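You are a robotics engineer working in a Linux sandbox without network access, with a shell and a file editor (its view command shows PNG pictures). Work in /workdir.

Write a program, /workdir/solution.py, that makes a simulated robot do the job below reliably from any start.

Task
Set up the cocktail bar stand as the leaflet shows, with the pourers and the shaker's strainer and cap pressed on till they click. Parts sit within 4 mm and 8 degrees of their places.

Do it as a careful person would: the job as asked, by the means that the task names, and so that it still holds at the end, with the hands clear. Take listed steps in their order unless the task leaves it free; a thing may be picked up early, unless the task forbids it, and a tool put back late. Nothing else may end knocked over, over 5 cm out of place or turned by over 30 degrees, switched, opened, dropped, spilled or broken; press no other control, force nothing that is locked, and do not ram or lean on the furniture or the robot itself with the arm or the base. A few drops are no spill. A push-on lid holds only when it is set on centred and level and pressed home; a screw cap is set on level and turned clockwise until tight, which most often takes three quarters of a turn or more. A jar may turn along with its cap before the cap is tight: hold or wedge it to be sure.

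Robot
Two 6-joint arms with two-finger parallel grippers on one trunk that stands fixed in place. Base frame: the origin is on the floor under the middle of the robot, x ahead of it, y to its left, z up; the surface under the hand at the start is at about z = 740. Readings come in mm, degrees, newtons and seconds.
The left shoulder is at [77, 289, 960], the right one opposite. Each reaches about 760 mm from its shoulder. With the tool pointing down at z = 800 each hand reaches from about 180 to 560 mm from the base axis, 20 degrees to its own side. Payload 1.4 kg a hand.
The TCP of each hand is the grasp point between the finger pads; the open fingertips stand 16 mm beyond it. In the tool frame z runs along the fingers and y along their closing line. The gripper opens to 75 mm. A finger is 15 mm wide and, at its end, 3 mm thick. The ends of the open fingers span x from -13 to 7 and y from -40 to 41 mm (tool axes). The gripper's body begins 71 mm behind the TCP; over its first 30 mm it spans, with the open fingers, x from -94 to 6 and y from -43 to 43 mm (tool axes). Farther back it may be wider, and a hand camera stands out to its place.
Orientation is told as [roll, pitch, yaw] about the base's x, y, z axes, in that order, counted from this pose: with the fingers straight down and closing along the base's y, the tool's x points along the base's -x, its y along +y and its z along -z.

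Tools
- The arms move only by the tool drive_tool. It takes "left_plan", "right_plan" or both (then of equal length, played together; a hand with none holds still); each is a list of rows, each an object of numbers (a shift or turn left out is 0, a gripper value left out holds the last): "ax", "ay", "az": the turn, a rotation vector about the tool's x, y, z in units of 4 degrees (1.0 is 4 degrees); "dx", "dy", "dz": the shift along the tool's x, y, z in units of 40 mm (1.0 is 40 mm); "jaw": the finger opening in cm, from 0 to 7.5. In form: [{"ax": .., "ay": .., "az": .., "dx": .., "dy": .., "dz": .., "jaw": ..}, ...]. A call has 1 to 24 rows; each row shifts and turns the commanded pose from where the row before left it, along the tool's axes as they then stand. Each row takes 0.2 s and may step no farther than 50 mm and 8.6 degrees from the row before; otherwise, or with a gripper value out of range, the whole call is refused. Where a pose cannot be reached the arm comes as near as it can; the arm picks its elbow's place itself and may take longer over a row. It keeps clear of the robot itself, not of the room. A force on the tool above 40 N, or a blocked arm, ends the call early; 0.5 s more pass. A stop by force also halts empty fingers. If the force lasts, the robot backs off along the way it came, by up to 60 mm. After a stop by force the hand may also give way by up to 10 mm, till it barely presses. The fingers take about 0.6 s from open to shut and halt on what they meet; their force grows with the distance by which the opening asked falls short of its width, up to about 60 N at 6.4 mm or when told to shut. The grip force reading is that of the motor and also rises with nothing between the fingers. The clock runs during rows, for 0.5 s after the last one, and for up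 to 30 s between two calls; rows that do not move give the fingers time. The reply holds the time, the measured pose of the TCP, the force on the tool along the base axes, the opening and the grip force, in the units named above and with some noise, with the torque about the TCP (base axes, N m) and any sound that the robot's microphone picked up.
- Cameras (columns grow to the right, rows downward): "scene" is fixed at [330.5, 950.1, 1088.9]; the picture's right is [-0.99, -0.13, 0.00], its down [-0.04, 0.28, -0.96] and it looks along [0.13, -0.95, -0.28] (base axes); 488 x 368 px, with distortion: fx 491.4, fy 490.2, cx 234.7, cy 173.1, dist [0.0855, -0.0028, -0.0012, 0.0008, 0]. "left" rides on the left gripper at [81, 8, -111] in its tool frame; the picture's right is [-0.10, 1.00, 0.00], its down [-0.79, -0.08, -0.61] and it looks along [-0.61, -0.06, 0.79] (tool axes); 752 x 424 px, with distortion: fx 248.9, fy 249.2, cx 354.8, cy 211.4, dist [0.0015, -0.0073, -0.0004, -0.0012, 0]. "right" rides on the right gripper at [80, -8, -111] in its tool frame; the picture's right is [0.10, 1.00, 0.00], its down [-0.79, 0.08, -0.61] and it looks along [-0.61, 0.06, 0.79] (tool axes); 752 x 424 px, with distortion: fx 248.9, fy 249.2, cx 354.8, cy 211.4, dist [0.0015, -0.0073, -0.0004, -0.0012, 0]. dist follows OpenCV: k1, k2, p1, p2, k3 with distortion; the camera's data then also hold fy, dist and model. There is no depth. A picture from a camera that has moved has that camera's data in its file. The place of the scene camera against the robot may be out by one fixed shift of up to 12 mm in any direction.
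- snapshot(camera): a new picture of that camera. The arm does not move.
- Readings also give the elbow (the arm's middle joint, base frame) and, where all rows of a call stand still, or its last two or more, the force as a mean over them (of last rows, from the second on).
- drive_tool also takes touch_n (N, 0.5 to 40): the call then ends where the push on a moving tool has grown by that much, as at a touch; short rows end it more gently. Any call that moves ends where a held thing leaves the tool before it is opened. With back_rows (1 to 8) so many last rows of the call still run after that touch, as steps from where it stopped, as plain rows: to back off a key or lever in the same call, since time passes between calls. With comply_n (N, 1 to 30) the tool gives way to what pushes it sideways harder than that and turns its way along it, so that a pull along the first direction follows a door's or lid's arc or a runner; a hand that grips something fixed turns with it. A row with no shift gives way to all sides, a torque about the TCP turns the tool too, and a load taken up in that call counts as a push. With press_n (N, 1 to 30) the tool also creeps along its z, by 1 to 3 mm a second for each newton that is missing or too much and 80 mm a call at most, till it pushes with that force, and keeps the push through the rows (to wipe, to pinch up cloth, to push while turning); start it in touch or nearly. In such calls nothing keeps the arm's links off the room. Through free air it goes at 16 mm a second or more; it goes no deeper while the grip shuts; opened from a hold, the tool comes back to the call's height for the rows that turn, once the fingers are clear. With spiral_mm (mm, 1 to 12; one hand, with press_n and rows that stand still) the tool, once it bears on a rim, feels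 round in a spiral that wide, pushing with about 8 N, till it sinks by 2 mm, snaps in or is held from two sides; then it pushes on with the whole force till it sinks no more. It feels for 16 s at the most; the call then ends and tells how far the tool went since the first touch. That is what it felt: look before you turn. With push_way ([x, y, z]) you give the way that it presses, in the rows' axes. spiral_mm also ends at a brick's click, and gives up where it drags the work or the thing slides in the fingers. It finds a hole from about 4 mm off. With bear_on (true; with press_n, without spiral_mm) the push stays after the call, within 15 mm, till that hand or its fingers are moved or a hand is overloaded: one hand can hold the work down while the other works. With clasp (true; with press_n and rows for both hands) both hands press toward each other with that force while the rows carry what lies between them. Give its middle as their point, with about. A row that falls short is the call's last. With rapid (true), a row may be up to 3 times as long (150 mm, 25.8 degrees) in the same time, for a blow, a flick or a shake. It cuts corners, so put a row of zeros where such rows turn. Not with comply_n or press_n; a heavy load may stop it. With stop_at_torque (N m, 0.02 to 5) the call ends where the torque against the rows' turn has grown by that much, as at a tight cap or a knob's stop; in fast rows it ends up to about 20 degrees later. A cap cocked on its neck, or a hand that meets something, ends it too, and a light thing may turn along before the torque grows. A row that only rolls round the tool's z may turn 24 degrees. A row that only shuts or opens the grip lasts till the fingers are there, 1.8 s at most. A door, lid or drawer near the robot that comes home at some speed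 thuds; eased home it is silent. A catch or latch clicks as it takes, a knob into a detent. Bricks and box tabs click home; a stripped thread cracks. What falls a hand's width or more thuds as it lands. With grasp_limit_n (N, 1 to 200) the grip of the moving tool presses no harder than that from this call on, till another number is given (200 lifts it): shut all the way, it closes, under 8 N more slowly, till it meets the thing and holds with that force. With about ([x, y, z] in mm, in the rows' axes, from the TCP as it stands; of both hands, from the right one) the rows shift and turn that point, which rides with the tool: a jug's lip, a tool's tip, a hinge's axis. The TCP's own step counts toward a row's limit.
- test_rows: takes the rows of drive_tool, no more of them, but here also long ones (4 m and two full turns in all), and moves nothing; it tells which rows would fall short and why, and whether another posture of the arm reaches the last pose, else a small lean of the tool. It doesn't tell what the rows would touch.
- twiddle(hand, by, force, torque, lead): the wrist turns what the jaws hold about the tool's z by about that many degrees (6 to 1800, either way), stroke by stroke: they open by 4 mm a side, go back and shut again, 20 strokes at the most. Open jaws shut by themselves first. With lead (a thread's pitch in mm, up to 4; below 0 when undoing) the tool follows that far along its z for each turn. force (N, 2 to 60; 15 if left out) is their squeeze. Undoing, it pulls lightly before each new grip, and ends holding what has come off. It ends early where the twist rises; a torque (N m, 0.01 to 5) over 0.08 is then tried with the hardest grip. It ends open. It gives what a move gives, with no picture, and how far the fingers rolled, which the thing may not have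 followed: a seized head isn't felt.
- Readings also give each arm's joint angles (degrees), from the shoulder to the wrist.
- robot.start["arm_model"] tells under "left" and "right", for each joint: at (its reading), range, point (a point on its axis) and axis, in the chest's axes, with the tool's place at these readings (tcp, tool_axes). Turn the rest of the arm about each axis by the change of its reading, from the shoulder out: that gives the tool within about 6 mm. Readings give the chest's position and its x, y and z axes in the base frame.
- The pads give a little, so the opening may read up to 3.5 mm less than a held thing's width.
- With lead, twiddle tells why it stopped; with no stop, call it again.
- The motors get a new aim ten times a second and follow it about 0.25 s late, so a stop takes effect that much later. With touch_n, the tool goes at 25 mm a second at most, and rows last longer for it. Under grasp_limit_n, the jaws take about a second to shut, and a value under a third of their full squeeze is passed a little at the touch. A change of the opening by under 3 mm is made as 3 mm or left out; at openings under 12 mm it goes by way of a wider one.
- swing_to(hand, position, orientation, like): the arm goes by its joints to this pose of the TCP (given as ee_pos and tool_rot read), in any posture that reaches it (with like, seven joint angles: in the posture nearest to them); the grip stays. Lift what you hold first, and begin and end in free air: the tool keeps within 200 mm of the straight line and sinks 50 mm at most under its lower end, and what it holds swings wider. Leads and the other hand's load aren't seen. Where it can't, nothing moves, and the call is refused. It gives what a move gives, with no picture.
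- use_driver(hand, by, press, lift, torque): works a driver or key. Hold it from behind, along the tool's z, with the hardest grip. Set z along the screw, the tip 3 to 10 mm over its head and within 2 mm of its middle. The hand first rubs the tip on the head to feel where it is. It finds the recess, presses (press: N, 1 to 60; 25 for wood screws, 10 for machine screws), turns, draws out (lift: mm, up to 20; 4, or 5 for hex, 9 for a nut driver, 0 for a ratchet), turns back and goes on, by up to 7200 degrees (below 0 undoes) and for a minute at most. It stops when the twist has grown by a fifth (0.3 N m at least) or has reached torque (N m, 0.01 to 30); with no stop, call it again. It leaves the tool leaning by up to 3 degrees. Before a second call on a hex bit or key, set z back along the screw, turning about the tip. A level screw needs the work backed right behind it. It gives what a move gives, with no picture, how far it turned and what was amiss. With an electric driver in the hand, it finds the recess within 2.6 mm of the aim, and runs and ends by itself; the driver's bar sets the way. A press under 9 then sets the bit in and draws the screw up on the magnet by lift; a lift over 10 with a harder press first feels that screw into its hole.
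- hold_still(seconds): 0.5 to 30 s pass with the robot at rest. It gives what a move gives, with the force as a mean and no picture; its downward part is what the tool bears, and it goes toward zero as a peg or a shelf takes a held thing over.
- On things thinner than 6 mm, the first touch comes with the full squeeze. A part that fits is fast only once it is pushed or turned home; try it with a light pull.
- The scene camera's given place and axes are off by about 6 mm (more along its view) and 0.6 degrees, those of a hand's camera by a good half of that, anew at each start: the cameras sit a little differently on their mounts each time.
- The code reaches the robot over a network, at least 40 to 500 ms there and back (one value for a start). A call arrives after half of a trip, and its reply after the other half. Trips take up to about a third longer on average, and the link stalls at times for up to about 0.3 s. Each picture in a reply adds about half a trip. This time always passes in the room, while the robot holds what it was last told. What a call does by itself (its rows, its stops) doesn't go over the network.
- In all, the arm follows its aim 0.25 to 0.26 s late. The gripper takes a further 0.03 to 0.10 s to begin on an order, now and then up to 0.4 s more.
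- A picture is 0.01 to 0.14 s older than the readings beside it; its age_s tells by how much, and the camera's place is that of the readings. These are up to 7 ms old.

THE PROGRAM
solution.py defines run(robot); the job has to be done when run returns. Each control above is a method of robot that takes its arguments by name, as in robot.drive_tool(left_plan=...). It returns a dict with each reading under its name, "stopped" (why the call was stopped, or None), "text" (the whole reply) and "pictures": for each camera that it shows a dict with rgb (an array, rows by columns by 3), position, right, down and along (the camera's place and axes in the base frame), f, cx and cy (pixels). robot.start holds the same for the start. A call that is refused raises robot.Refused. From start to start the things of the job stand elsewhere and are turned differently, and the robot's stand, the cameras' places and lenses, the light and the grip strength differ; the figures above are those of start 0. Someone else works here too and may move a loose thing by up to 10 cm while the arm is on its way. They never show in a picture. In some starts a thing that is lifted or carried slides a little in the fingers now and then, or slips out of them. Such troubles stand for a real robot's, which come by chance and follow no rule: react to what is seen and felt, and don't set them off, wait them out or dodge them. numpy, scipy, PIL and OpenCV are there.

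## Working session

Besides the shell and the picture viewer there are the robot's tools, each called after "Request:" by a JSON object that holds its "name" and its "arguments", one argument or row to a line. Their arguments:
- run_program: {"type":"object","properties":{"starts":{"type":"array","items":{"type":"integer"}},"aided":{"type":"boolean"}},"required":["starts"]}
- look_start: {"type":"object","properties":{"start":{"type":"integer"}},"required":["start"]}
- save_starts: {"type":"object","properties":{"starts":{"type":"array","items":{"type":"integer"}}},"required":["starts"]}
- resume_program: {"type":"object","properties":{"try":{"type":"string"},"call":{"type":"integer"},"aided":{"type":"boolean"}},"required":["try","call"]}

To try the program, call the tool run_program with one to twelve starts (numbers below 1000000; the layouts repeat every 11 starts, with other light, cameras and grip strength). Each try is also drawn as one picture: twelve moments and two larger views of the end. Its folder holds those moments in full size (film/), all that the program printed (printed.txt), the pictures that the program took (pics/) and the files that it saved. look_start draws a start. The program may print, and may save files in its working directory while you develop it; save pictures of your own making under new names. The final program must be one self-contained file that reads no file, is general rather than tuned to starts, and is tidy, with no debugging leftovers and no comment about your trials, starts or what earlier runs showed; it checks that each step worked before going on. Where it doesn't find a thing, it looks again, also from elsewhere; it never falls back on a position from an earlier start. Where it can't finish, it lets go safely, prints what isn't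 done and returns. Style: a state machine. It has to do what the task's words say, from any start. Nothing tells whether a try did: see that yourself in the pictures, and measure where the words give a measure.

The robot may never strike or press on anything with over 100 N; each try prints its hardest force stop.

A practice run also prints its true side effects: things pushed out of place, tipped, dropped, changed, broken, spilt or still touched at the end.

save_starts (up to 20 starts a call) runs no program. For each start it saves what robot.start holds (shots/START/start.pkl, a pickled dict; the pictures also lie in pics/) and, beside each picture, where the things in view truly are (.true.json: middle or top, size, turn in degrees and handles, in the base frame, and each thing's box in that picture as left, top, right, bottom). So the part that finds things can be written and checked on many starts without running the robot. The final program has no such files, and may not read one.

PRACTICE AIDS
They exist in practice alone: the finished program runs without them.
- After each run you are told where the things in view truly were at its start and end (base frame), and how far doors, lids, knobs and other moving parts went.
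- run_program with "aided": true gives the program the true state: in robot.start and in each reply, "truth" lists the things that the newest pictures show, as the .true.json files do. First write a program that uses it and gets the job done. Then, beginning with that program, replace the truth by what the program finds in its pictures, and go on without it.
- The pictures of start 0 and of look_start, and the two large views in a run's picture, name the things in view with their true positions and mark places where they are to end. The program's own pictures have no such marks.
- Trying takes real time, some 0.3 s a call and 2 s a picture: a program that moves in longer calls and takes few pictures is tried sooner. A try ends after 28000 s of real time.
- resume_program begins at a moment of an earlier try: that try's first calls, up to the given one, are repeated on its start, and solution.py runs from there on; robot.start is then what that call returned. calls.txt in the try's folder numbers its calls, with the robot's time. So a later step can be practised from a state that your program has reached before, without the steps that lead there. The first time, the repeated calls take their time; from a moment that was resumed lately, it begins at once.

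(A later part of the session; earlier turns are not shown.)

```bash
cd /workdir/dev; cat src/j_handle.py
```

```text
# ---------------------------------------------------------------- close looks

PADS = np.array([-3., 0., 7.])


def refit_resting(world, part, view, loose=1.):
    """Where a resting part is in a close view, and how well its outline was found there."""
    body, solids = part.body, world.solids(part)
    turns = [.02, .02, .15] if body.axis[2] < .7 else [.03, .03, .001] if body.shape.profile[0, 1] < 6 else [.004, .004, .001]
    spread = spread_along(np.eye(3), turns, [4 * loose, 4 * loose, .7])
    pivot = body.at(np.max(part.kind.heights))
    body, _, found = fit_body(view, body, spread, pivot, lambda points: hidden_by(solids, view.eye, points), (4, 3, 2, 1.2))
    return body, found


def from_hand(arm, view):
    """The same picture, posed in the tool's frame."""
    view = view.like(view.rgb)
    view.eye, view.axes = arm.calibration.mount[arm.side]
    return view


def refit_held(world, part, held, view, in_air):
    """Where a part sits in the hand, in the tool's frame. One that is carried may have slid since the last look."""
    arm, solids = world.active, world.solids(part)
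    own = from_hand(arm, view)
    tcp, axes = arm.calibration.tool(arm.side, view.joints)

    def hidden(points):
        return behind_hand(view.opening, own.eye, points) | hidden_by(solids, view.eye, tcp + points @ axes.T)

    near, _, found = fit_body(own, held, spread_along(np.eye(3), [.01, .03, .02], [1.5, .5, 1.5]), PADS, hidden)
    if not in_air:
        return near, found
    far, _, far_found = fit_body(own, held, spread_along(np.eye(3), [.02, .1, .03], [4, .7, 4]), PADS, hidden, (5, 4, 3, 2, 1.2))
    say('    in hand', round(found, 2), round(far_found, 2), far.foot - near.foot)  #dbg
    return (far, far_found) if far_found > 1.25 * found else (near, found)


def refit_tip(arm, held, view):
    """A held pin, swung about its head to where its rod ends. The rod must show bright against the dark stand."""
    own = from_hand(arm, view)
    length = (PADS - held.foot) @ held.axis
    head, width = held.at(length), held.shape.radius_at(20) + 1.4
    side = unit(np.cross(held.axis, own.eye - head))
    heights, offsets = np.mgrid[-34:46:.5, -12:12:.2]

    def place(height, offset):
        return held.at(height) + (offset * (1 - height / length))[..., None] * side

    def light(shift):
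        strip = sample(own.contrast(), own.project(place(heights, offsets) + shift * side))[..., 0]
        return cv2.blur(np.log(strip + .05), (5, 3))

    ridge = (light(0) - np.maximum(light(-width), light(width))).clip(-.05, .25)
    total = np.cumsum(ridge, axis=0)
    ends = np.arange(16, len(total) - 44)
    score = (total[ends + 44] - total[ends]) / 44 + (total[ends + 16] - 2 * total[ends] + total[ends - 16]) / 16
    row, column = np.unravel_index(score.argmax(), score.shape)
    ray = unit(place(heights[ends[row], 0], offsets[0, column]) - own.eye)
    nearest = (head - own.eye) @ ray
    tip = own.eye + ray * (nearest + np.sqrt(max(length ** 2 + nearest ** 2 - norm(head - own.eye) ** 2, 0)))
    return held.moved(turn(np.cross(held.axis, unit(head - tip))), 0, head), score.max()


def sight_label(world, part):
    """The bottle, facing as close views of its label's edges show."""
    body = part.body
    outs = heading(np.array([-LABEL_REACH, LABEL_REACH])) @ body.axes.T

    def sides(eyes):
        toward = unit(eyes - body.middle)
        return (toward @ outs.T).max(1) > .8 * np.sqrt(1 - (toward @ body.axis) ** 2).clip(.55)

    views = world.look_at(body.at(LABEL_HEIGHTS[2]) + body.shape.radius * outs, 2, distances=(170, 260), height=70, sides=sides)
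    for view in views:
        seen, found = refit_resting(world, part, view)
        view.eye = view.eye + body.middle - seen.middle
        keep(view, 'label_' + part.kind.name, body=body)  #dbg
        say('    label view', seen.middle - body.middle, round(found, 2), ang(find_label([view], body, part.kind.colour, world.solids(part)).axes @ body.axes.T))  #dbg
    return find_label(views, body, part.kind.colour, world.solids(part)) if views else body


def stand_shift(world, part, held, view, point):
    """How far from its known place this view shows a point that rides on the stand."""
    twist, _, found = world.fit_stand(view, part, held)
    say('    stand', twist[3:] + np.cross(twist[:3], point - world.stand.origin), round(found, 2))  #dbg
    return (twist[3:] + np.cross(twist[:3], point - world.stand.origin)) * (found > .15)


def find_place(world, part, spot, held, view):
    """The body that the held part will be in its socket, where this view shows that."""
    shift = stand_shift(world, part, held, view, spot.body.foot)
    if spot.rim:
        rim = spot.rim.moved(shift=shift)
        others = [held.carried(*world.calibration.tool(view.side, view.joints))]
        others += [solid for solid in world.solids(part) if solid is not spot.rim]
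        top = rim.at(rim.shape.length)
        seen, _, found = fit_body(view, rim, spread_along(np.eye(3), [.005] * 3, [1.2, 1.2, .2]), top,
                                  lambda points: hidden_by(others, view.eye, points), (2, 1.2))
        say('    rim', seen.at(rim.shape.length) - top, round(found, 2))  #dbg
        keep(view, 'rim_' + part.kind.name, body=seen)  #dbg
        shift = shift + (seen.at(rim.shape.length) - top) * (found > .2)
    return spot.body.moved(shift=shift)
```

```bash
cd /workdir/dev; cat src/k_job.py src/l_machine.py
```

```text
# ---------------------------------------------------------------- the job

def side_grips(shape, height, leans, best=15, **options):
    return [side_grip(shape, height, lean, min(((lean - best) / 22) ** 2, 4), **options) for lean in leans]


LOW_PAD = (-1., 0., 10.)
LEANS = (-20, -10, 0, 10, 20, 30, 40, 47)
GRIP_HEIGHTS = {BOTTLE: 42, JAR: 42, TIN: 84, JIGGER: 46, STRAINER: 40, CAP: 14, MUDDLER: 129, STIRRER: 141, PICK: 80}
GRIPS = {BOTTLE: side_grips(BOTTLE, 42, LEANS),
         JAR: side_grips(JAR, 42, LEANS),
         TIN: side_grips(TIN, 84, (*LEANS, 53)),
         JIGGER: side_grips(JIGGER, 46, LEANS),
         STRAINER: side_grips(STRAINER, 40, LEANS, pad=LOW_PAD),
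         CAP: side_grips(CAP, 14, LEANS, pad=LOW_PAD),
         MUDDLER: side_grips(MUDDLER, 129, LEANS),
         STIRRER: side_grips(STIRRER, 141, LEANS[2:]),
         PICK: side_grips(PICK, 80, LEANS[2:], spare=7),
         POURER: side_grips(POURER, 17.5, (62, 70, 78), best=66, pad=(-3., 0., 10.), spare=8)
         + side_grips(POURER, 17.5, (90, 105, 120, 135), best=100, pad=LOW_PAD, spare=8)
         + side_grips(POURER, 17.5, (-90, -75, -60, -45), best=-80, pad=LOW_PAD, spare=8)
         + [end_grip(POURER, sign, 8) for sign in (1, -1)]}
FALLEN_GRIPS = {shape: side_grips(shape, height, (54, 61, 68, 90, 115, -90, -65), best=54, pad=LOW_PAD)
                for shape, height in GRIP_HEIGHTS.items()}
# For a part that stays in its seat, to press it home or to turn it.
SEATED_GRIPS = {POURER: side_grips(POURER, 19, LEANS[2:-1], pad=LOW_PAD), STRAINER: GRIPS[STRAINER][2:-1],
                CAP: GRIPS[CAP][2:-1], BOTTLE: GRIPS[BOTTLE]}


def nearest_pose(grip, body, axes, step=1e-6):
    """Of the poses that hold `body` by this grip, in spins of `step`, the one that is turned least from `axes`."""
    spin = body.axes.T @ axes @ grip.held.axes
    return grip.poses(body, turn(round(np.arctan2(spin[1, 0] - spin[0, 1], spin[0, 0] + spin[1, 1]) / step) * step * UP))


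class Entry:
    """How a foot goes past a rim: tilted, set down `short` of the middle, pushed lightly and drawn on by `drag`."""

    def __init__(self, tilt, short, drag, push):
        self.tilt, self.short, self.drag, self.push = np.radians(tilt), short, drag, push

    def path(self, held, axes, mouth, way):
        """Tool poses and pushes that lower the foot's leading edge, draw it against the wall and right the part."""
        high = 3 + held.shape.profile[0, 1] * np.sin(self.tilt)
        rows = np.cumsum([0, 3, 2, 5, 3 + int(self.tilt / .05), 2])
        keys = [(-self.short, high, self.tilt, 0), (-self.short, 0, self.tilt, 0), (-self.short, -1, self.tilt, 1),
                (self.drag, -2, self.tilt, 1), (self.drag, -4, 0, 1), (0, -6, 0, 1)]
        ahead, height, tilt, push = (np.interp(np.arange(rows[-1] + 1), rows, key)[:, None] for key in np.array(keys).T)
        axes = turn(tilt * np.cross(UP, way)) @ axes
        return mouth + ahead * way + height * UP - axes @ held.foot, axes, self.push * push


WELL, COVER, CORK, PIN = Entry(8, 3, 8, 4), Entry(8, -3, -8, 3), Entry(20, 1.5, 5, 1.5), Entry(0, 0, 0, 1)


class Step:
    """One part to seat: in a hole of the stand, or on the part of an earlier step. `depth` is how far it sinks."""

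    def __init__(self, name, kind, entry, depth, base=None):
        self.name, self.kind, self.entry, self.depth, self.base = name, KINDS[kind], entry, depth, base


STEPS = {step.name: step for step in (
    *(Step(colour, colour, WELL, 14) for colour in ('orange', 'green', 'red')),
    *(Step(f'{colour} pourer', 'pourer', CORK, 12, colour) for colour in ('orange', 'green', 'red')),
    Step('tin', 'tin', WELL, 12), Step('strainer', 'strainer', COVER, 9.5, 'tin'), Step('cap', 'cap', COVER, 11.5, 'strainer'),
    Step('jigger', 'jigger', WELL, 10), Step('jar', 'jar', WELL, 12),
    Step('stirrer', 'stirrer', PIN, 27), Step('muddler', 'muddler', WELL, 22),
    *(Step(hole, 'pick', PIN, 26) for hole in PICK_HOLES))}


def seat_of(world, step):
    if step.base:
        rim = world.seated(step.base).body
    elif step.entry is PIN:
        inner = STAND_HOLES[step.name][2]
        outer = inner + COLLAR_WIDTH
        rim = Body(Shape([(0, outer), (COLLAR_HEIGHT, outer)], [(COLLAR_HEIGHT, outer), (COLLAR_HEIGHT, inner)]),
                   world.stand.hole(step.name))
    else:
        rim = None
    mouth = rim.at(rim.shape.length) if rim else world.stand.hole(step.name)
    return Spot(Body(step.kind.shape, mouth - step.depth * UP, UP, -world.stand.axes[:, 0]), step.depth, rim)


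def present_spot(part):
    spot = Spot(part.body)
    if part.body.axis[2] > .7 and part.body.foot[2] > TABLE + 2:
        spot.rise = 34
    return spot


def table_spots(world, part, upright, lying):
    """Places on the bare table, near the arms, where a part can be put down."""
    kind, solids = part.kind, world.solids(part)
    x, y, _ = world.stand.origin
    cells = world.free_cells(((max(x - 250, 240), 480), (y - 480, y + 480)), 20)
    room = np.min([solid.distance(cells) for solid in solids], axis=0) - kind.shape.radius
    reach = np.array([norm((cells - arm_base(side))[:, :2]) for side in SIGN])
    bodies = []
    for off in (np.abs(reach[0] - 330), np.abs(reach[1] - 330), reach.max(0) - 330):
        worth = np.minimum(room, 90) - .4 * off - 1000 * (room < 30)
        for _ in range(2):
            x, y, _ = cells[worth.argmax()]
            worth -= 100 * (norm(cells[:, :2] - [x, y]) < 90)
            if upright:
                bodies.append(Body(kind.shape, [x, y, TABLE]))
            if lying:
                bodies += [kind.lying(x, y, yaw) for yaw in np.radians(np.arange(0, 360, 30))]
    return [Spot(body) for body in bodies if min(solid.distance(body.balls()[:, :3]).min() for solid in solids) > 15]


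def routes(world, step, part, staged):
    """The direct way of a part to its seat, or the ways that may put it down in between for a new grip."""
    shape, solids, lying = part.kind.shape, world.obstacles(part), part.body.axis[2] < .7
    grips, spots = GRIPS[shape] + (FALLEN_GRIPS.get(shape, []) if lying else []), [seat_of(world, step)]
    if staged:
        spots += table_spots(world, part, shape.profile[0, 1] > 10, lying)
        if shape is POURER:
            grips += [grip for arm in world.arms for grip in fingertip_grips(arm, part.body, solids)]
        if shape is PICK:
            spots += [seat_of(world, STEPS[hole]) for hole in PICK_HOLES if hole != step.name and not world.seated(hole)]
    return Route(world.arms, grips, spots, solids)


# ---------------------------------------------------------------- the state machine

class Job:
    """Each state is a method that does one thing, checks it, and names the next state."""

    PATIENCE = 6
    LABEL_TOLERANCE = np.radians(3.5)
    PECK_OFFSETS = (0, 0, 1.5, -1.5, 0, 3, -3, 1.5, -1.5, 0, 4.5, -4.5)

    def __init__(self, robot):
        self.world = World(robot)
        self.setbacks = dict.fromkeys([None, *STEPS], 0)
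        self.step = self.part = self.route = self.arm = self.grip = self.axes = self.spot = self.place = None
        self.after_grasp, self.in_hand, self.attempts, self.clicks, self.twists = None, False, 0, 0, 0

    # ------------------------------------------------------------ deciding what to do

    def survey(self):
        self.world.survey()
        return self.choose

    def is_done(self, step):
        part = self.world.seated(step.name)
        return part is not None and (part.clicked or step.base is None)

    def can_try(self, step):
        return self.setbacks[step.name] < self.PATIENCE and (step.base is None or self.is_done(STEPS[step.base]))

    def choose(self):
        self.part, self.twists = None, 0
        self.step = next((step for step in STEPS.values() if not self.is_done(step) and self.can_try(step)), None)
        if self.step is None:
            return self.finish
        if self.world.lost:
            return self.search
        self.part = self.world.seated(self.step.name)
        return self.plan_press if self.part else self.plan

    def search(self):
        self.world.search(*self.world.lost.pop())
        return self.choose

    def plan(self):
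        world, step = self.world, self.step
        parts = [part for part in world.parts if part.kind is step.kind and not part.seat]
        if not parts:
            world.lost.append((step.kind, None))
            raise Trouble('the part was not found')
        if step.kind.shape is BOTTLE:
            parts[0].body = sight_label(world, parts[0])
        plans = []
        for staged in (False, True):
            for part in parts:
                if not staged or min(plan[0] for plan in plans) > 16:
                    route = routes(world, step, part, staged)
                    plans.append((*route.first_pick(present_spot(part), self.setbacks[step.name]), route, part))
        cost, self.arm, self.grip, spin, self.route, self.part = min(plans, key=lambda plan: plan[0])
        say(step.name, 'cost', round(cost, 1), self.arm.side, 'axis', self.grip.held.axis, 'at', self.part.body.middle)  #dbg
        return self.start_grasp(cost, spin, self.lift)

    def plan_in_seat(self, goal, after_grasp):
        """Choose a grip on a seated part that also suits it as the body `goal`."""
        self.route = Route(self.world.arms, SEATED_GRIPS[goal.shape], [Spot(goal)], self.world.obstacles(self.part))
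        cost, self.arm, self.grip, spin = self.route.first_pick(Spot(self.part.body), self.setbacks[self.step.name])
        say('  regrip cost', round(cost, 1), self.arm.side, 'axis', self.grip.held.axis)  #dbg
        return self.start_grasp(cost, spin, after_grasp)

    def plan_press(self):
        return self.plan_in_seat(self.part.body, self.press)

    def start_grasp(self, cost, spin, after_grasp):
        if not np.isfinite(cost):
            raise Trouble('no arm can take the part')
        self.axes, self.after_grasp = self.grip.poses(self.part.body, spin)[1], after_grasp
        return self.approach

    # ------------------------------------------------------------ picking up

    def approach(self):
        world, part = self.world, self.part
        tcp, axes = nearest_pose(self.grip, part.body, self.axes)
        world.travel(self.arm, tcp + hover_height(part.body, self.grip, axes) * UP, axes, jaw=self.grip.opening)
        view = self.arm.look()
        body, found = refit_resting(world, part, view)
        say('  refit', body.middle - part.body.middle, ang(body.axes @ part.body.axes.T), round(found, 2), truth(part.kind, body))  #dbg
        keep(view, 'pre_' + part.kind.name, body=body, was=part.body, solids=world.solids(part))  #dbg
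        if found < .1:
            raise Trouble('the part is not where it was')
        part.body = body
        return self.grasp

    def grasp(self):
        arm, grip, body = self.arm, self.grip, self.part.body
        tcp, axes = nearest_pose(grip, body, self.axes)
        arm.slide(tcp + (hover_height(body, grip, axes) - 12) * UP, axes, 4)
        arm.slide(tcp + 2 * UP, axes, 6, free=False)
        arm.settle(tcp, axes, PADS, (1.2, 1.2, 1.5, .025, .025, .04), 4)
        say('  at grip', *perr(arm, tcp, axes, PADS))  #dbg
        arm.set_jaw(0)
        say('  closed', arm.opening, round(grip.width, 1))  #dbg
        if not -6 < arm.opening - grip.width < 4:
            raise Trouble('the fingers did not close on the part')
        held = body.seen_from(*arm.pose)
        off_centre = held.middle[1] if abs(held.axis[1]) > .9 else held.at((PADS - held.foot) @ held.axis)[1]
        self.grip, self.in_hand = grip.holding(held.moved(shift=[0, -off_centre, 0])), True
        return self.after_grasp

    def look_in_hand(self, tag):
        view = self.arm.look()
        if self.step.entry is not PIN:
            held, found = refit_held(self.world, self.part, self.grip.held, view, tag in ('held', 'over'))
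            say('  ', tag, held.foot - self.grip.held.foot, ang(held.axes @ self.grip.held.axes.T), round(found, 2), truth(self.part.kind, held.carried(*self.arm.pose)))  #dbg
            keep(view, tag + '_' + self.part.kind.name, held=held, was=self.grip.held, mount=self.arm.calibration.mount[self.arm.side])  #dbg
            self.grip = self.grip.holding(held)
        return view

    def lift(self):
        self.arm.lift(present_spot(self.part).rise + 5, 5)
        self.look_in_hand('held')
        return self.carry

    # ------------------------------------------------------------ putting in

    def go_over(self, cost, spot, spin):
        say('  put cost', round(cost, 1), spot.body.foot, spot.body.axis)  #dbg
        if not np.isfinite(cost):
            raise Trouble('there is no spot for the part in this grip')
        self.spot, self.attempts, self.clicks = spot, 0, self.world.clicks()
        tcp, self.axes = self.grip.poses(spot.body, spin)
        self.world.travel(self.arm, tcp + spot.rise * UP, self.axes, self.part, self.grip.held)
        return self.set_down if not spot.depth else self.sight_tip if self.step.entry is PIN else self.insert

    def carry(self):
        return self.go_over(*self.route.next_put(self.arm, self.grip))

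    def put_away(self):
        spots = table_spots(self.world, self.part, self.part.kind.shape is not POURER, True)
        costs = np.array([stance_costs(self.arm, self.grip, spot, self.world.obstacles(self.part)) for spot in spots])
        spot, spin = np.unravel_index(costs.argmin(), costs.shape)
        return self.go_over(costs[spot, spin], spots[spot], SPINS[spin])

    def sight_place(self, tag):
        view = self.look_in_hand(tag)
        self.place = find_place(self.world, self.part, self.spot, self.grip.held, view)
        self.axes = nearest_pose(self.grip, self.place, self.axes, 2 * np.pi if self.place.shape is BOTTLE else 1e-6)[1]

    def mouth(self):
        return self.place.at(self.spot.depth)

    def sunk(self):
        """How far the foot is below the socket's mouth."""
        say('    foot', self.arm.place_of(self.grip.held.foot) - self.mouth(), self.arm.reply[self.arm.side + '_contact_force'])  #dbg
        return self.mouth()[2] - self.arm.place_of(self.grip.held.foot)[2]

    def insert(self):
        arm = self.arm
        self.sight_place('over')
        held, way = self.grip.held, unit(self.axes[:, 0] * [1, 1, 0])

        def ease(path):
            joints = arm.joints_for(*path[:2])
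            gaps, _ = clearance(self.world.obstacles(self.part), arm.side, joints, *path[:2], self.grip.balls)
            return min(joint_room(joints).min(), 8, np.nan_to_num(gaps.min()))

        tcp, axes, pushes = max((self.step.entry.path(held, self.axes, self.mouth(), sign * way) for sign in (-1, 1)), key=ease)
        arm.slide(tcp[0] + 5 * UP, axes[0], 4, pivot=held.foot)
        arm.slide(tcp[0], axes[0], 2, pivot=held.foot)
        arm.settle(tcp[0], axes[0], held.foot, (1., 1., 2., .03, .03, .05), 6)
        say('  start', *perr(arm, tcp[0], axes[0], held.foot))  #dbg
        arm.trace(arm.joints_for(tcp[1:], axes[1:]), free=False, load=pushes[1:] * arm.loading(-UP, held.foot))
        self.sight_place('try')
        return self.lower if self.sunk() > 3.5 else self.withdraw

    def sight_tip(self):
        """A pin's tip shows best high over the stand's front edge, where the steel mirrors the light table."""
        world, arm, held = self.world, self.arm, self.grip.held
        ray = self.axes @ unit(held.foot - arm.calibration.mount[arm.side][0])
        backs = np.array([100, 85, 70, 55, 40])[:, None]
        tcps = self.spot.body.at(self.spot.depth) - 22 * world.stand.axes[:, 0] - backs * ray - self.axes @ held.foot
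        room = joint_room(arm.joints_for(tcps, np.array([self.axes] * len(tcps))))
        world.travel(arm, tcps[room.clip(None, 3).argmax()], self.axes, self.part, held)
        view = arm.look()
        seen, contrast = refit_tip(arm, held, view)
        say('  tip', seen.foot - held.foot, round(contrast, 2), truth(self.part.kind, seen.carried(*arm.pose)), 'mine', seen.carried(*arm.pose).axis * 57.3)  #dbg
        keep(view, 'tip_' + self.part.kind.name, held=seen, was=held, mount=arm.calibration.mount[arm.side])  #dbg
        if contrast > .08:
            self.grip = self.grip.holding(seen)
        tcp, self.axes = nearest_pose(self.grip, self.spot.body, self.axes)
        world.travel(arm, tcp + self.spot.rise * UP, self.axes, self.part, self.grip.held)
        return self.peck

    def peck(self):
        """Aim the tip at the hole along the shoulder's arc, and dip it in."""
        arm, foot = self.arm, self.grip.held.foot
        offset = self.PECK_OFFSETS[self.attempts % len(self.PECK_OFFSETS)] * unit(self.axes[:, 0] * [1, 1, 0])
        fall = arm.jacobian(foot)[:3, 1]
        for tries in (0, 10, 6, 6):
            self.sight_place('over')
            tcp = self.mouth() + offset + 5 * fall / fall[2] - self.axes @ foot
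            if not tries:
                arm.slide(tcp, self.axes, 2, pivot=foot)
                continue
            before = arm.read
            left = arm.settle(tcp, self.axes, foot, (.6, .6, 2.5, .05, .05, .2), tries, fall)
            say('  aim', round(left, 1), *perr(arm, tcp, self.axes, foot))  #dbg
            if left < 1.3 and np.abs(arm.read - before).max() < .01:
                break
        now = arm.place_of(foot) - self.mouth()  #dbg
        say('  landing', (now - fall * now[2] / fall[2]) @ np.column_stack([unit(self.axes[:, 0] * [1, 1, 0]), self.axes[:, 1], UP]), 'roll', np.degrees(arm.read[5]).round())  #dbg
        free_force = arm.upward_force
        for most in (14, 6, 6):
            before = self.sunk()
            arm.dip(foot, min(8 - before, most))
            if self.sunk() > 6:
                return self.lower
            if self.sunk() - before < 1.5 and arm.upward_force > free_force + 2:
                break
        # The tip rests on the collar, which tells how far the pin stands out of the fingers.
        self.grip = self.grip.holding(self.grip.held.moved(shift=.8 * np.clip(self.sunk(), -8, 4) * self.grip.held.axis))
        return self.withdraw

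    def withdraw(self):
        self.attempts += 1
        self.arm.relax()
        self.arm.lift(12 + self.sunk(), 4)
        if self.attempts >= (len(self.PECK_OFFSETS) if self.step.entry is PIN else 5):
            raise Trouble('the part does not go in')
        return self.sight_tip if self.step.entry is PIN else self.insert

    def lower(self):
        arm, held, step = self.arm, self.grip.held, self.step
        tcp = self.place.foot - self.axes @ held.foot
        arm.trace(arm.line(tcp - 3 * UP, self.axes, 2, held.foot), free=False, load=arm.loading(-step.entry.push * UP, held.foot))
        self.sight_place('down')
        if self.sunk() < .5 * self.spot.depth:
            return self.withdraw
        self.part.body = self.spot.body
        if self.spot is self.route.spots[0]:
            self.part.seat = step.name
        return self.press if step.base and self.grip.held.axis[2] < -.7 else self.release

    def press(self):
        arm, foot = self.arm, self.grip.held.foot
        load = arm.loading(-UP, foot)
        for force in range(8, 37, 4):
            if self.world.clicks() == self.clicks:
                arm.drive([arm.read + arm.trail[:, 0] + share * force * load for share in (.92, 1, 1)])
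                say('  press', force, arm.place_of(foot) - self.part.body.foot, arm.reply[arm.side + '_contact_force'], arm.clicks)  #dbg
        self.part.clicked = self.world.clicks() > self.clicks
        if not self.part.clicked:
            raise Trouble('the part did not click')
        return self.release

    def set_down(self):
        arm = self.arm
        self.look_in_hand('over')
        tcp, axes = nearest_pose(self.grip, self.spot.body, self.axes)
        arm.slide(tcp + 4 * UP, axes, 4)
        arm.slide(tcp - 2 * UP, axes, 2, free=False)
        body = self.grip.held.carried(*arm.pose)
        self.part.body = self.spot.body.moved(shift=(body.middle - self.spot.body.middle) * [1, 1, 0])
        if body.shape is BOTTLE:
            self.part.body = Body(BOTTLE, self.part.body.foot, self.part.body.axis, body.front)
        say('  set down', body.foot - self.spot.body.foot, body.axis)  #dbg
        return self.release

    def release(self):
        arm = self.arm
        arm.relax()
        self.in_hand = False
        arm.set_jaw(self.grip.opening)
        arm.lift(hover_height(self.part.body, self.grip, arm.pose[1]), 6)
        return self.inspect

    # ------------------------------------------------------------ checking

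    def inspect(self):
        world, part = self.world, self.part
        view = world.active.look()
        body, found = refit_resting(world, part, view, .7)
        say('  left', body.foot - part.body.foot, ang(body.axes @ part.body.axes.T), round(found, 2), truth(part.kind, body))  #dbg
        keep(view, 'left_' + part.kind.name, body=body, was=part.body, solids=world.solids(part))  #dbg
        if found < .1:
            world.lose(part)
            self.part = None
            raise Trouble('the part is not where it was put')
        if not part.seat:
            part.body = body
        elif part.kind.shape is BOTTLE:
            return self.check_label
        elif part.kind.shape is POURER and part.clicked:
            self.part = world.seated(self.step.base)
            return self.check_label
        return self.choose

    def check_label(self):
        part = self.part
        seen = sight_label(self.world, part)
        part.body = Body(BOTTLE, seat_of(self.world, STEPS[part.seat]).body.foot, UP, seen.front)
        error = wrap(np.arctan2(*self.world.stand.axes[1::-1, 0]) - np.arctan2(*-seen.front[1::-1]))
        say('  label error', np.degrees(error).round(1), truth(part.kind, seen), 'stand', np.degrees(self.world.calibration.state[2]).round(1))  #dbg
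        if abs(error) < self.LABEL_TOLERANCE or self.twists > 6:
            return self.choose
        self.twists += 1
        self.place = part.body.moved(turn(np.clip(error, -.7, .7) * UP), 0, part.body.foot)
        return self.plan_in_seat(self.place, self.twist)

    def twist(self):
        arm, body = self.arm, self.grip.held.carried(*self.arm.pose)
        self.part.body = Body(BOTTLE, body.foot, UP, self.place.front)
        tcp, axes = self.grip.poses(self.part.body, np.eye(3))
        arm.slide(tcp, axes, 4, free=False, pivot=self.grip.held.foot)
        arm.settle(tcp, axes, PADS, (2, 2, 2, .04, .04, .015), 4)
        self.part.body = self.place
        return self.release

    # ------------------------------------------------------------ mending and ending

    def note(self, trouble):
        name = self.step and self.step.name
        print(f'{name or "survey"}: {trouble}')
        self.setbacks[name] += 1
        if self.setbacks[name] > self.PATIENCE + 4:
            return self.report
        return self.recover if self.step else self.finish if self.world.parts else self.survey

    def recover(self):
        world, arm, part = self.world, self.world.active, self.part
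        if part is None:
            return self.choose
        arm.relax()
        if self.in_hand and arm.opening > self.grip.width / 2:
            part.clicked = part.seat is not None and world.clicks() > self.clicks and self.step.base is not None and part.kind is self.step.kind
            if part.clicked or self.after_grasp == self.twist or self.setbacks[self.step.name] > self.PATIENCE + 2:
                return self.release
            if self.after_grasp == self.press:
                self.route = Route([arm], [self.grip], [seat_of(world, self.step)], world.obstacles(part))
            part.seat = None
            arm.lift(40, 5)
            return self.carry if self.setbacks[self.step.name] % 2 and self.can_try(self.step) else self.put_away
        if self.in_hand:
            part.body, self.in_hand = self.grip.held.carried(*arm.pose), False
        if arm is self.arm:
            arm.set_jaw(max(arm.opening, self.grip.opening))
            arm.lift(min(part.body.at(part.body.shape.length)[2] + 50 - arm.pose[0][2], 70), 6)
        if part.seat:
            return self.inspect
        world.lose(part)
        return self.choose

    def finish(self):
        self.world.park()
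        return self.report

    def report(self):
        undone = [name for name, step in STEPS.items() if not self.is_done(step)]
        print('Not done: ' + ', '.join(undone) if undone else 'The stand is set up.')


def run(robot):
    job = Job(robot)
    state = job.survey
    while state:
        try:
            state = state()
        except (Trouble, robot.Refused) as trouble:
            state = job.note(trouble)
```

```bash
cd /workdir/dev; cat src/g_room.py src/h_plan.py src/i_world.py
```

```text
# ---------------------------------------------------------------- keeping clear

# The robot's own body, with the margin that the robot keeps from it.
PLATFORM = Board((400, 862, 92), {}).put(-28, 0, 0, floor=777)
ARM_POSTS = [Body(Shape([(0, 65), (290, 65)]), arm_base(side) - 105 * UP) for side in SIGN]
FAR = 40.


def clearance(solids, side, joints, tcp, axes, balls):
    """For each pose, the least distance (up to FAR) from the hand's balls to the solids, and to the table."""
    links = forward(side, joints)[2][:, 1:]
    centres = np.concatenate([tcp[:, None] + balls[:, :3] @ axes.transpose(0, 2, 1), links], 1)
    radii = np.r_[balls[:, 3], 48, 42]
    gaps = np.full(len(tcp), FAR)
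    for solid in solids:
        pose, ball = np.nonzero(((centres - solid.middle) ** 2).sum(-1) < (solid.reach + FAR + radii) ** 2)
        np.minimum.at(gaps, pose, solid.distance(centres[pose, ball]) - radii[ball])
    return gaps, (centres[..., 2] - radii).min(1) - TABLE


def find_path(arm, goal, solids, balls, held=None):
    """Corners of a joint path that keeps clear, with a margin that grows away from its ends."""
    if not joint_room(goal) > -1:
        raise OutOfReach(f'a place is out of the {arm.side} arm\'s reach')
    ends = np.array([arm.read, goal])
    end_tcp, end_axes = arm.tool(ends)
    end_gaps, end_heights = clearance(solids, arm.side, ends, end_tcp, end_axes, balls)
    cruise = np.clip(end_heights.min() - 5, 115, 165)

    def cost(paths):
        share = np.linspace(0, 1, 36 // (paths.shape[1] - 1) + 1)[1:, None]
        joints = (paths[:, :-1, None] * (1 - share) + paths[:, 1:, None] * share).reshape(-1, 6)
        tcp, axes = arm.tool(joints)
        gaps, heights = clearance(solids, arm.side, joints, tcp, axes, balls)
        away = tcp[:, None] - end_tcp
        short = ((end_gaps - 1 + .25 * norm(away)).min(1).clip(None, 30) - gaps).clip(0)
        # Away from its ends a path also clears a part that may have been moved since it was seen.
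        short += .4 * ((end_heights - 2 + .8 * norm(away[..., :2])).min(1).clip(None, cruise) - heights).clip(0)
        if held is not None:
            short += 100 * ((end_axes @ held.axis)[:, 2].min() - .1 - (axes @ held.axis)[:, 2]).clip(0)
        short = short.reshape(len(paths), -1)
        return short.max(1) + short.mean(1), norm(np.diff(paths, axis=1) * [1, 1, 1, .5, .5, .3]).sum(1)

    best, (least, _) = ends, cost(ends[None])
    least = least[0]
    mean, spread = np.array([[0, 0, 60., 0]] * 2), np.array([[40, 40, 50, .15]] * 2)
    for _ in range(6):
        if least < 1:
            break
        offsets = mean + spread * RNG.normal(size=(50, 2, 4))
        axes = turn((offsets[..., 3:] * end_axes[:, :, 1]).reshape(-1, 3)).reshape(-1, 2, 3, 3) @ end_axes
        corners = arm.joints_for(end_tcp + offsets[..., :3], axes)
        good = joint_room(corners).min(1) > 2
        if not good.any():
            mean, spread = .7 * mean, 1.2 * spread
            continue
        paths = np.array([[ends[0], *pair, ends[1]] for pair in corners[good]])
        short, length = cost(paths)
        order = np.argsort(short + length)
        if short[order[0]] < least:
            best, least = paths[order[0]], short[order[0]]
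        mean = offsets[good][order[:5]].mean(0)
    if least > 15:
        raise OutOfReach(f'no clear way for the {arm.side} arm')
    return best[1:]


# ---------------------------------------------------------------- choosing how to hold a part

SPINS = turn(np.radians(np.arange(0, 360, 10))[:, None] * UP)


class Grip:
    """A way to hold a part: the part in the tool's frame, its width between the pads, and a penalty."""

    def __init__(self, held, width, penalty, spare=9.):
        self.held, self.width, self.penalty = held, width, penalty
        self.opening = min(width + 2 * spare, 75)
        self.balls = hand_balls(self.opening)

    def holding(self, held):
        """The same grip, with the part as it has come to sit in it."""
        return Grip(held, self.width, 0., (self.opening - self.width) / 2)

    def poses(self, body, spins=SPINS):
        """The tool's poses that hold `body` so, for each spin about the body's axis."""
        axes = body.axes @ spins @ self.held.axes.T
        return body.foot - axes @ self.held.foot, axes


def side_grip(shape, height, lean, penalty, pad=(-3., 0., 7.), spare=9.):
    """The pads on the part's sides at `height`, the fingers leaning by `lean` degrees from its axis."""
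    down = np.array([np.sin(np.radians(lean)), 0, np.cos(np.radians(lean))])
    width = 2 * shape.radius_at(height + np.arange(-8, 9)).max()
    return Grip(Body(shape, pad + height * down, -down, np.cross([0, 1, 0], down)), width, penalty, spare)


def end_grip(shape, sign, penalty):
    """The pads on the two ends of a short part."""
    axis = np.array([0., sign, 0.])
    return Grip(Body(shape, [0, 0, 10.5] - axis * shape.length / 2, axis, (1, 0, 0)), shape.length, penalty)


class Spot:
    """Where a part is or may be put. In a socket it sinks by `depth`; `rim` is the socket's body, if it has one."""

    def __init__(self, body, depth=0, rim=None):
        self.body, self.depth, self.rim = body, depth, rim
        self.rise = depth + 14


def hover_height(body, grip, axes):
    """How far the open hand must rise from its grip to be above the part."""
    top = (body.at([0, body.shape.length])[:, 2] + body.shape.radius * norm(body.axis[:2])).max()
    return np.maximum(top - (body.foot - axes @ grip.held.foot)[..., 2] + 28, 30)


def awkwardness(arm, tcp, axes, rise, balls, solids):
    """For each tool pose, how awkward it is to come down to it from `rise` higher; infinite where the arm can't."""
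    tcp, axes = tcp + np.array([0, .35, 1])[:, None, None] * rise * UP, np.array([axes] * 3)
    joints = arm.joints_for(tcp, axes)
    room = joint_room(joints).min(0)
    good = (room > 2) & (axes[0, :, 2, 2] < -.15)
    costs = np.full(len(good), np.inf)
    if good.any():
        gap, height = clearance(solids, arm.side, joints[:, good].reshape(-1, 6), tcp[:, good].reshape(-1, 3),
                                axes[:, good].reshape(-1, 3, 3), balls)
        gap, height = gap.reshape(3, -1).min(0), height.reshape(3, -1).min(0)
        posture = (joints[0, good, 4] / 1.) ** 2 + (joints[0, good, 5] / 1.8) ** 2 + 30 * axes[0, good, 2, 1] ** 2
        tightness = 14 / gap.clip(2) + 4 * (2 - gap).clip(0) + 2 * (2 - height).clip(0) + 6 * (-height).clip(0)
        costs[good] = np.where((gap > -4) & (height > -2.5), 12 / room[good] + tightness + posture, np.inf)
    return costs


def stance_costs(arm, grip, spot, solids):
    """For each spin, the cost of taking or leaving a part at a spot."""
    tcp, axes = grip.poses(spot.body)
    rise = np.maximum(hover_height(spot.body, grip, axes), spot.rise)[:, None]
    costs = awkwardness(arm, tcp, axes, rise, grip.balls, solids) + grip.penalty / 2
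    good = np.isfinite(costs)
    if spot.depth and good.any():
        # A socket should be in the camera's sight, and is best seen from the front.
        mouth = spot.body.at(spot.depth + 3) + (spot.body.shape.profile[0, 1] + 3) * heading(np.arange(4) * np.pi / 2)
        eyes = tcp[good] + spot.rise * UP + axes[good] @ arm.calibration.mount[arm.side][0]
        hidden = hidden_by(solids, np.repeat(eyes, len(mouth), axis=0), np.tile(mouth, (len(eyes), 1)))
        costs[good] += 8 * hidden.reshape(len(eyes), -1).mean(1) + 2 - 2 * unit((eyes - spot.body.foot)[:, :2]) @ spot.body.front[:2]
    return costs


def fingertip_grips(arm, body, solids):
    """A grip at any slant on the collar of a lying pourer, for fetching it out of a tight corner."""
    collar, balls = body.at(17.5), hand_balls(37)

    def costs(axes, depth):
        skew = np.degrees(np.arcsin(np.abs(axes[..., 1] @ body.axis).clip(0, 1)))
        penalty = 3 + (skew / 14) ** 2 + (depth - 10.5) ** 2 / 2 + 1000 * (skew > 50)
        return awkwardness(arm, collar - depth[:, None] * axes[..., 2], axes, 40, balls, solids) + penalty, penalty, skew

    axes = turn(RNG.normal(0, .3, (6000, 1)) * heading(RNG.uniform(0, 7, 6000))) @ tool_axes(
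        np.arctan2(*(collar - arm_base(arm.side))[1::-1]) + RNG.uniform(-2.2, 2.2, 6000), RNG.uniform(-.3, .9, 6000))
    depth = RNG.uniform(10.5, 13, 6000)
    for spread in (.08, .04, .02):
        best = np.argsort(costs(axes, depth)[0])[:8]
        axes = np.vstack([axes[best], turn(RNG.normal(0, spread, (400, 3))) @ np.repeat(axes[best], 50, axis=0)])
        depth = np.r_[depth[best], np.repeat(depth[best], 50) + RNG.normal(0, .4, 400)].clip(10, 13)
    cost, penalty, skew = costs(axes, depth)
    return [Grip(body.seen_from(collar - depth[k] * axes[k, :, 2], axes[k]), 20 + .15 * skew[k], 2 * penalty[k], 8.5 - .075 * skew[k])
            for k in np.argsort(cost)[:1] if cost[k] < 1000]


class Route:
    """The cheapest chain of picks and puts that gets a part to its seat, by way of spare spots if need be."""

    STEP = 8.

    def __init__(self, arms, grips, spots, solids):
        """The first spot is the seat. A bottle must face the same way as the seat's body does."""
        self.ways = [(arm, grip) for arm in arms for grip in grips]
        self.spots, self.solids = spots, solids
        costs = np.array([self.table(spot) for spot in spots])
        turns = np.arange(len(SPINS))
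        self.plus, self.minus = (turns[:, None] + turns) % len(turns), (turns[:, None] - turns) % len(turns)
        # to_go[spot, k]: the cost from a part at that spot with its front at spin k; in_hand[way, k] likewise.
        self.to_go = np.full((len(spots), len(turns)), np.inf)
        self.to_go[0, :1 if spots[0].body.shape is BOTTLE else None] = 0
        for _ in range(4):
            self.in_hand = (costs[:, :, None] + self.to_go[:, None, self.plus]).min((0, 3))
            self.to_go[1:] = self.STEP + (costs[1:, :, None] + self.in_hand[:, self.minus]).min((1, 3))

    def table(self, spot):
        return np.array([stance_costs(arm, grip, spot, self.solids) for arm, grip in self.ways])

    def first_pick(self, spot, noise):
        """Cost, arm, grip and spin for taking the part where it is."""
        costs = self.table(spot) + self.in_hand[:, self.minus[0]]
        way, spin = np.unravel_index((costs + noise * RNG.random(costs.shape)).argmin(), costs.shape)
        return costs[way, spin], *self.ways[way], SPINS[spin]

    def next_put(self, arm, grip):
        """Cost, spot and spin for a part that is held by `grip`, whose front is the part's."""
        costs = np.array([stance_costs(arm, grip, spot, self.solids) for spot in self.spots]) + self.to_go
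        spot, spin = np.unravel_index(costs.argmin(), costs.shape)
        return costs[spot, spin], self.spots[spot], SPINS[spin]


# ---------------------------------------------------------------- what the robot knows of the table

# Tool poses of the left arm (x, y, z, yaw, lean), high above all parts; the right arm's are their mirror images.
PARK = (230, 540, 990, 20, 10)
FIRST_LOOKS = [(420, 520, 960, -20, 12), (560, 230, 965, -25, 25), (440, 300, 950, -75, 0), (440, 120, 960, -10, 12),
               (400, 40, 960, 45, 20), (270, 60, 970, -20, 0), (330, 200, 990, -20, 35), (280, 300, 950, -60, -10)]
OPEN_HAND = hand_balls(75)


def own_pose(side, x, y, z, yaw, lean):
    return np.array([x, SIGN[side] * y, z], float), tool_axes(SIGN[side] * np.radians(yaw), np.radians(lean))


class Part:
    """A part that has been found. `seat` names the step whose place it has taken."""

    def __init__(self, kind, body):
        self.kind, self.body, self.seat, self.clicked = kind, body, None, False


class World:
    def __init__(self, robot):
        self.stand = Board(STAND_SIZE, STAND_HOLES, STAND_RINGS)
        self.calibration = Calibration(robot.start, self.stand)
        self.arms = [Arm(robot, side, self.calibration) for side in SIGN]
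        self.fixtures, self.parts, self.lost, self.lenses = [], [], [], {}
        self.rack = self.leaflet = self.active = self.area = None

    def solids(self, but=None):
        return self.fixtures + [part.body for part in self.parts if part is not but]

    def seated(self, name):
        return next((part for part in self.parts if part.seat == name), None)

    def obstacles(self, but=None):
        return self.solids(but) + [PLATFORM] + ARM_POSTS

    def clicks(self):
        return sum(arm.clicks for arm in self.arms)

    def use(self, arm):
        """Only one arm is over the table at a time."""
        if self.active not in (None, arm):
            self.park()
        self.active = arm

    def park(self):
        self.travel(self.active, *own_pose(self.active.side, *PARK), jaw=75)

    def travel(self, arm, tcp, axes, part=None, held=None, jaw=None):
        """Go to a pose by a clear way. `held` is `part` in the tool's frame."""
        self.use(arm)
        balls = hand_balls(max(arm.opening, jaw or 0))
        if held is not None:
            balls = np.vstack([balls, held.balls()])
        arm.follow(find_path(arm, arm.joints_for(tcp, axes), self.obstacles(part), balls, held), 40 if held is None else 24, jaw)

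    # ------------------------------------------------------------ looking

    def fit_stand(self, view, but=None, held=None):
        """How the stand, with the parts that are seated on it, lies in a view."""
        riders = [part.body for part in self.parts if part.seat and part is not but]
        others = [solid for solid in self.solids(but)[1:] if solid not in riders]
        if held is not None:
            others.append(held.carried(*self.calibration.tool(view.side, view.joints)))
        return self.calibration.fit_stand(view, riders, others)

    def viewpoints(self, targets, count, earlier=(), distances=(190, 280), height=30, sides=None):
        """Arms and tool poses that together show the target points best, given the earlier views."""
        choices = []
        for arm in self.arms:
            aim = targets[RNG.integers(len(targets), size=1500)]
            yaw = np.arctan2(*(aim - arm_base(arm.side)).T[1::-1]) + RNG.uniform(-1.9, 1.9, len(aim))
            axes = tool_axes(yaw, RNG.uniform(-.2, .8, len(aim)))
            eye = aim - RNG.uniform(*distances, (len(aim), 1)) * (axes @ unit(np.array([-.27, 0, 1])))
            place, mount = self.calibration.mount[arm.side]
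            tcp = eye - axes @ place
            joints = arm.joints_for(tcp, axes)
            good = np.flatnonzero((joint_room(joints) > 4) & (tcp[:, 2] > TABLE + height) & (sides is None or sides(eye)))[:250]
            gaps, heights = clearance(self.obstacles(), arm.side, joints[good], tcp[good], axes[good], OPEN_HAND)
            good = good[(gaps > 30) & (heights > height)]
            good = good[~hidden_by(self.solids(), eye[good], aim[good] + 32 * unit(eye - aim)[good])]
            for k in good:
                lens = self.lenses[arm.side]
                lens.eye, lens.axes = eye[k], axes[k] @ mount
                choices.append((arm, tcp[k], axes[k], eye[k], view_weight(lens, targets)))
        if not choices:
            return []
        eyes, weights = np.array([choice[3] for choice in choices]), np.array([choice[4] for choice in choices])
        cover = sum((view_weight(view, targets) for view in earlier), np.full(len(targets), .5))
        worth, chosen = np.array([1 + .2 * (choice[0] is self.active) for choice in choices]), []
        for _ in range(count):
            best = (worth * (1 / cover - 1 / (cover + weights)).sum(1)).argmax()
            chosen.append(choices[best][:3])
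            cover = cover + weights[best]
            worth *= np.minimum(norm(eyes - eyes[best]) / 120, 1)
        return sorted(chosen, key=lambda choice: (choice[0] is not self.active, choice[0].side, choice[1][1] * -SIGN[choice[0].side]))

    def look_at(self, targets, count, **options):
        views = []
        for arm, tcp, axes in self.viewpoints(targets, count, **options):
            with contextlib.suppress(OutOfReach):
                self.travel(arm, tcp, axes, jaw=75)
                views.append(arm.look())
        return views

    def calibrate(self, views):
        """Learn from each view that shows the stand, beginning with those that show it best."""
        def shown(view):
            points = self.stand.edges(view.eye)[0]
            return (view.shows(points) / norm(points - view.eye)).sum()

        rest = sorted(views, key=shown, reverse=True)
        for _ in range(2):
            for view in list(rest):
                self.calibration.pose_view(view)
                twist, information, found = self.fit_stand(view)
                if found > .4:
                    self.calibration.add(view, twist, information)
                    self.calibration.update(3 if len(self.calibration.sightings[view.side]) < 3 else 1)
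                    rest.remove(view)
                view.cache.clear()
        self.calibration.update()
        for view in views:
            self.calibration.pose_view(view)

    def survey(self):
        """Learn the arms' errors, and find the stand, the rack, the leaflet and the parts."""
        views = []
        self.use(self.arms[1])
        for arm in self.arms:
            arm.rest()
        for arm in self.arms:
            for pose in FIRST_LOOKS:
                self.travel(arm, *own_pose(arm.side, *pose), jaw=75)
                views.append(arm.look())
            self.calibration.fit_mount(views[-len(FIRST_LOOKS):])
            for view in views[-len(FIRST_LOOKS):]:
                view.mask_hand(*self.calibration.mount[arm.side])
                self.calibration.pose_view(view)
            self.lenses[arm.side] = copy.copy(views[-1])
        self.calibration.guess_stand(views)
        self.calibrate(views)
        if min(map(len, self.calibration.sightings.values())) < 3:
            raise Trouble('the stand was not found')
        self.rack, self.leaflet = find_rack(views, self.stand), find_leaflet(views, self.stand)
        self.fixtures = [self.stand, self.rack, self.leaflet, *find_bystanders(views, self.stand)]
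        self.area = (170, 800), tuple(self.stand.origin[1] + np.array([-620, 620]))
        cells = self.free_cells(self.area, 24)
        more = self.look_at(cells, 14, earlier=views, distances=(280, 350), height=165)
        self.calibrate(more)
        self.find(KINDS.values(), views + more, self.area)
        self.lost = [(kind, None) for kind in KINDS.values() if self.missing(kind)]

    def lose(self, part):
        """The part is not where it was thought to be."""
        self.parts.remove(part)
        self.lost.append((part.kind, part.body.middle))

    def search(self, kind, near):
        """Look for a missing part, upright or fallen: near where it last was, and then all over the table."""
        areas, views, missing = [(self.area, 14)], [], self.missing(kind)
        if near is not None:
            areas.insert(0, ([(middle - 135, middle + 135) for middle in near[:2]], 5))
        for area, count in areas:
            cells = self.free_cells(area, 24)
            if len(cells) and self.missing(kind) >= max(missing, 1):
                height = 165 if kind.floor > TABLE else 110
                views += self.look_at(cells, count, earlier=views, distances=(height + 90, height + 170), height=height)
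                for view in views[-count:]: keep(view, 'search_' + kind.name, area=area)  #dbg
                self.find([kind], views, area, fallen=True)

    def free_cells(self, area, step):
        """Points just over the table in front of the leaflet."""
        cells = np.mgrid[slice(*area[0], step), slice(*area[1], step), TABLE + 15:TABLE + 16].reshape(3, -1).T
        reach = np.min([norm(cells - arm_base(side)) for side in SIGN], axis=0)
        return cells[(reach < 740) & (self.leaflet.local(cells)[:, 2] > 10 - 200 * (np.abs(self.leaflet.local(cells)[:, 1]) > 220))]

    def missing(self, kind):
        return kind.count - sum(part.kind is kind for part in self.parts)

    def find(self, kinds, views, area, fallen=False, share=.5):
        """Add the parts of these kinds that the views show, as long as some are missing."""
        searches = [(kind, lying) for kind in kinds for lying in (False, True) if fallen or lying == kind.lies]
        for score, kind, body in sorted(find_parts(views, searches, area, self.fixtures), key=lambda found: -found[0] / found[1].sure):
            balls = body.balls()[:, :3]
            free = all(solid.distance(balls[balls[:, 2] > TABLE + 26 * (kind.floor > TABLE)]).min(initial=9) > 0
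                       for solid in self.solids())
            behind = self.leaflet.local(body.foot)[2] < 0 and abs(self.leaflet.local(body.foot)[1]) < 220
            if self.missing(kind) and score > share * kind.sure and free and not behind:
                if kind.shape is BOTTLE:
                    body = find_label(views, body, kind.colour, self.solids())
                self.parts.append(Part(kind, body))
                say('  found', kind.name, body.middle, body.axis, round(score / kind.sure, 2), truth(kind, body))  #dbg
```

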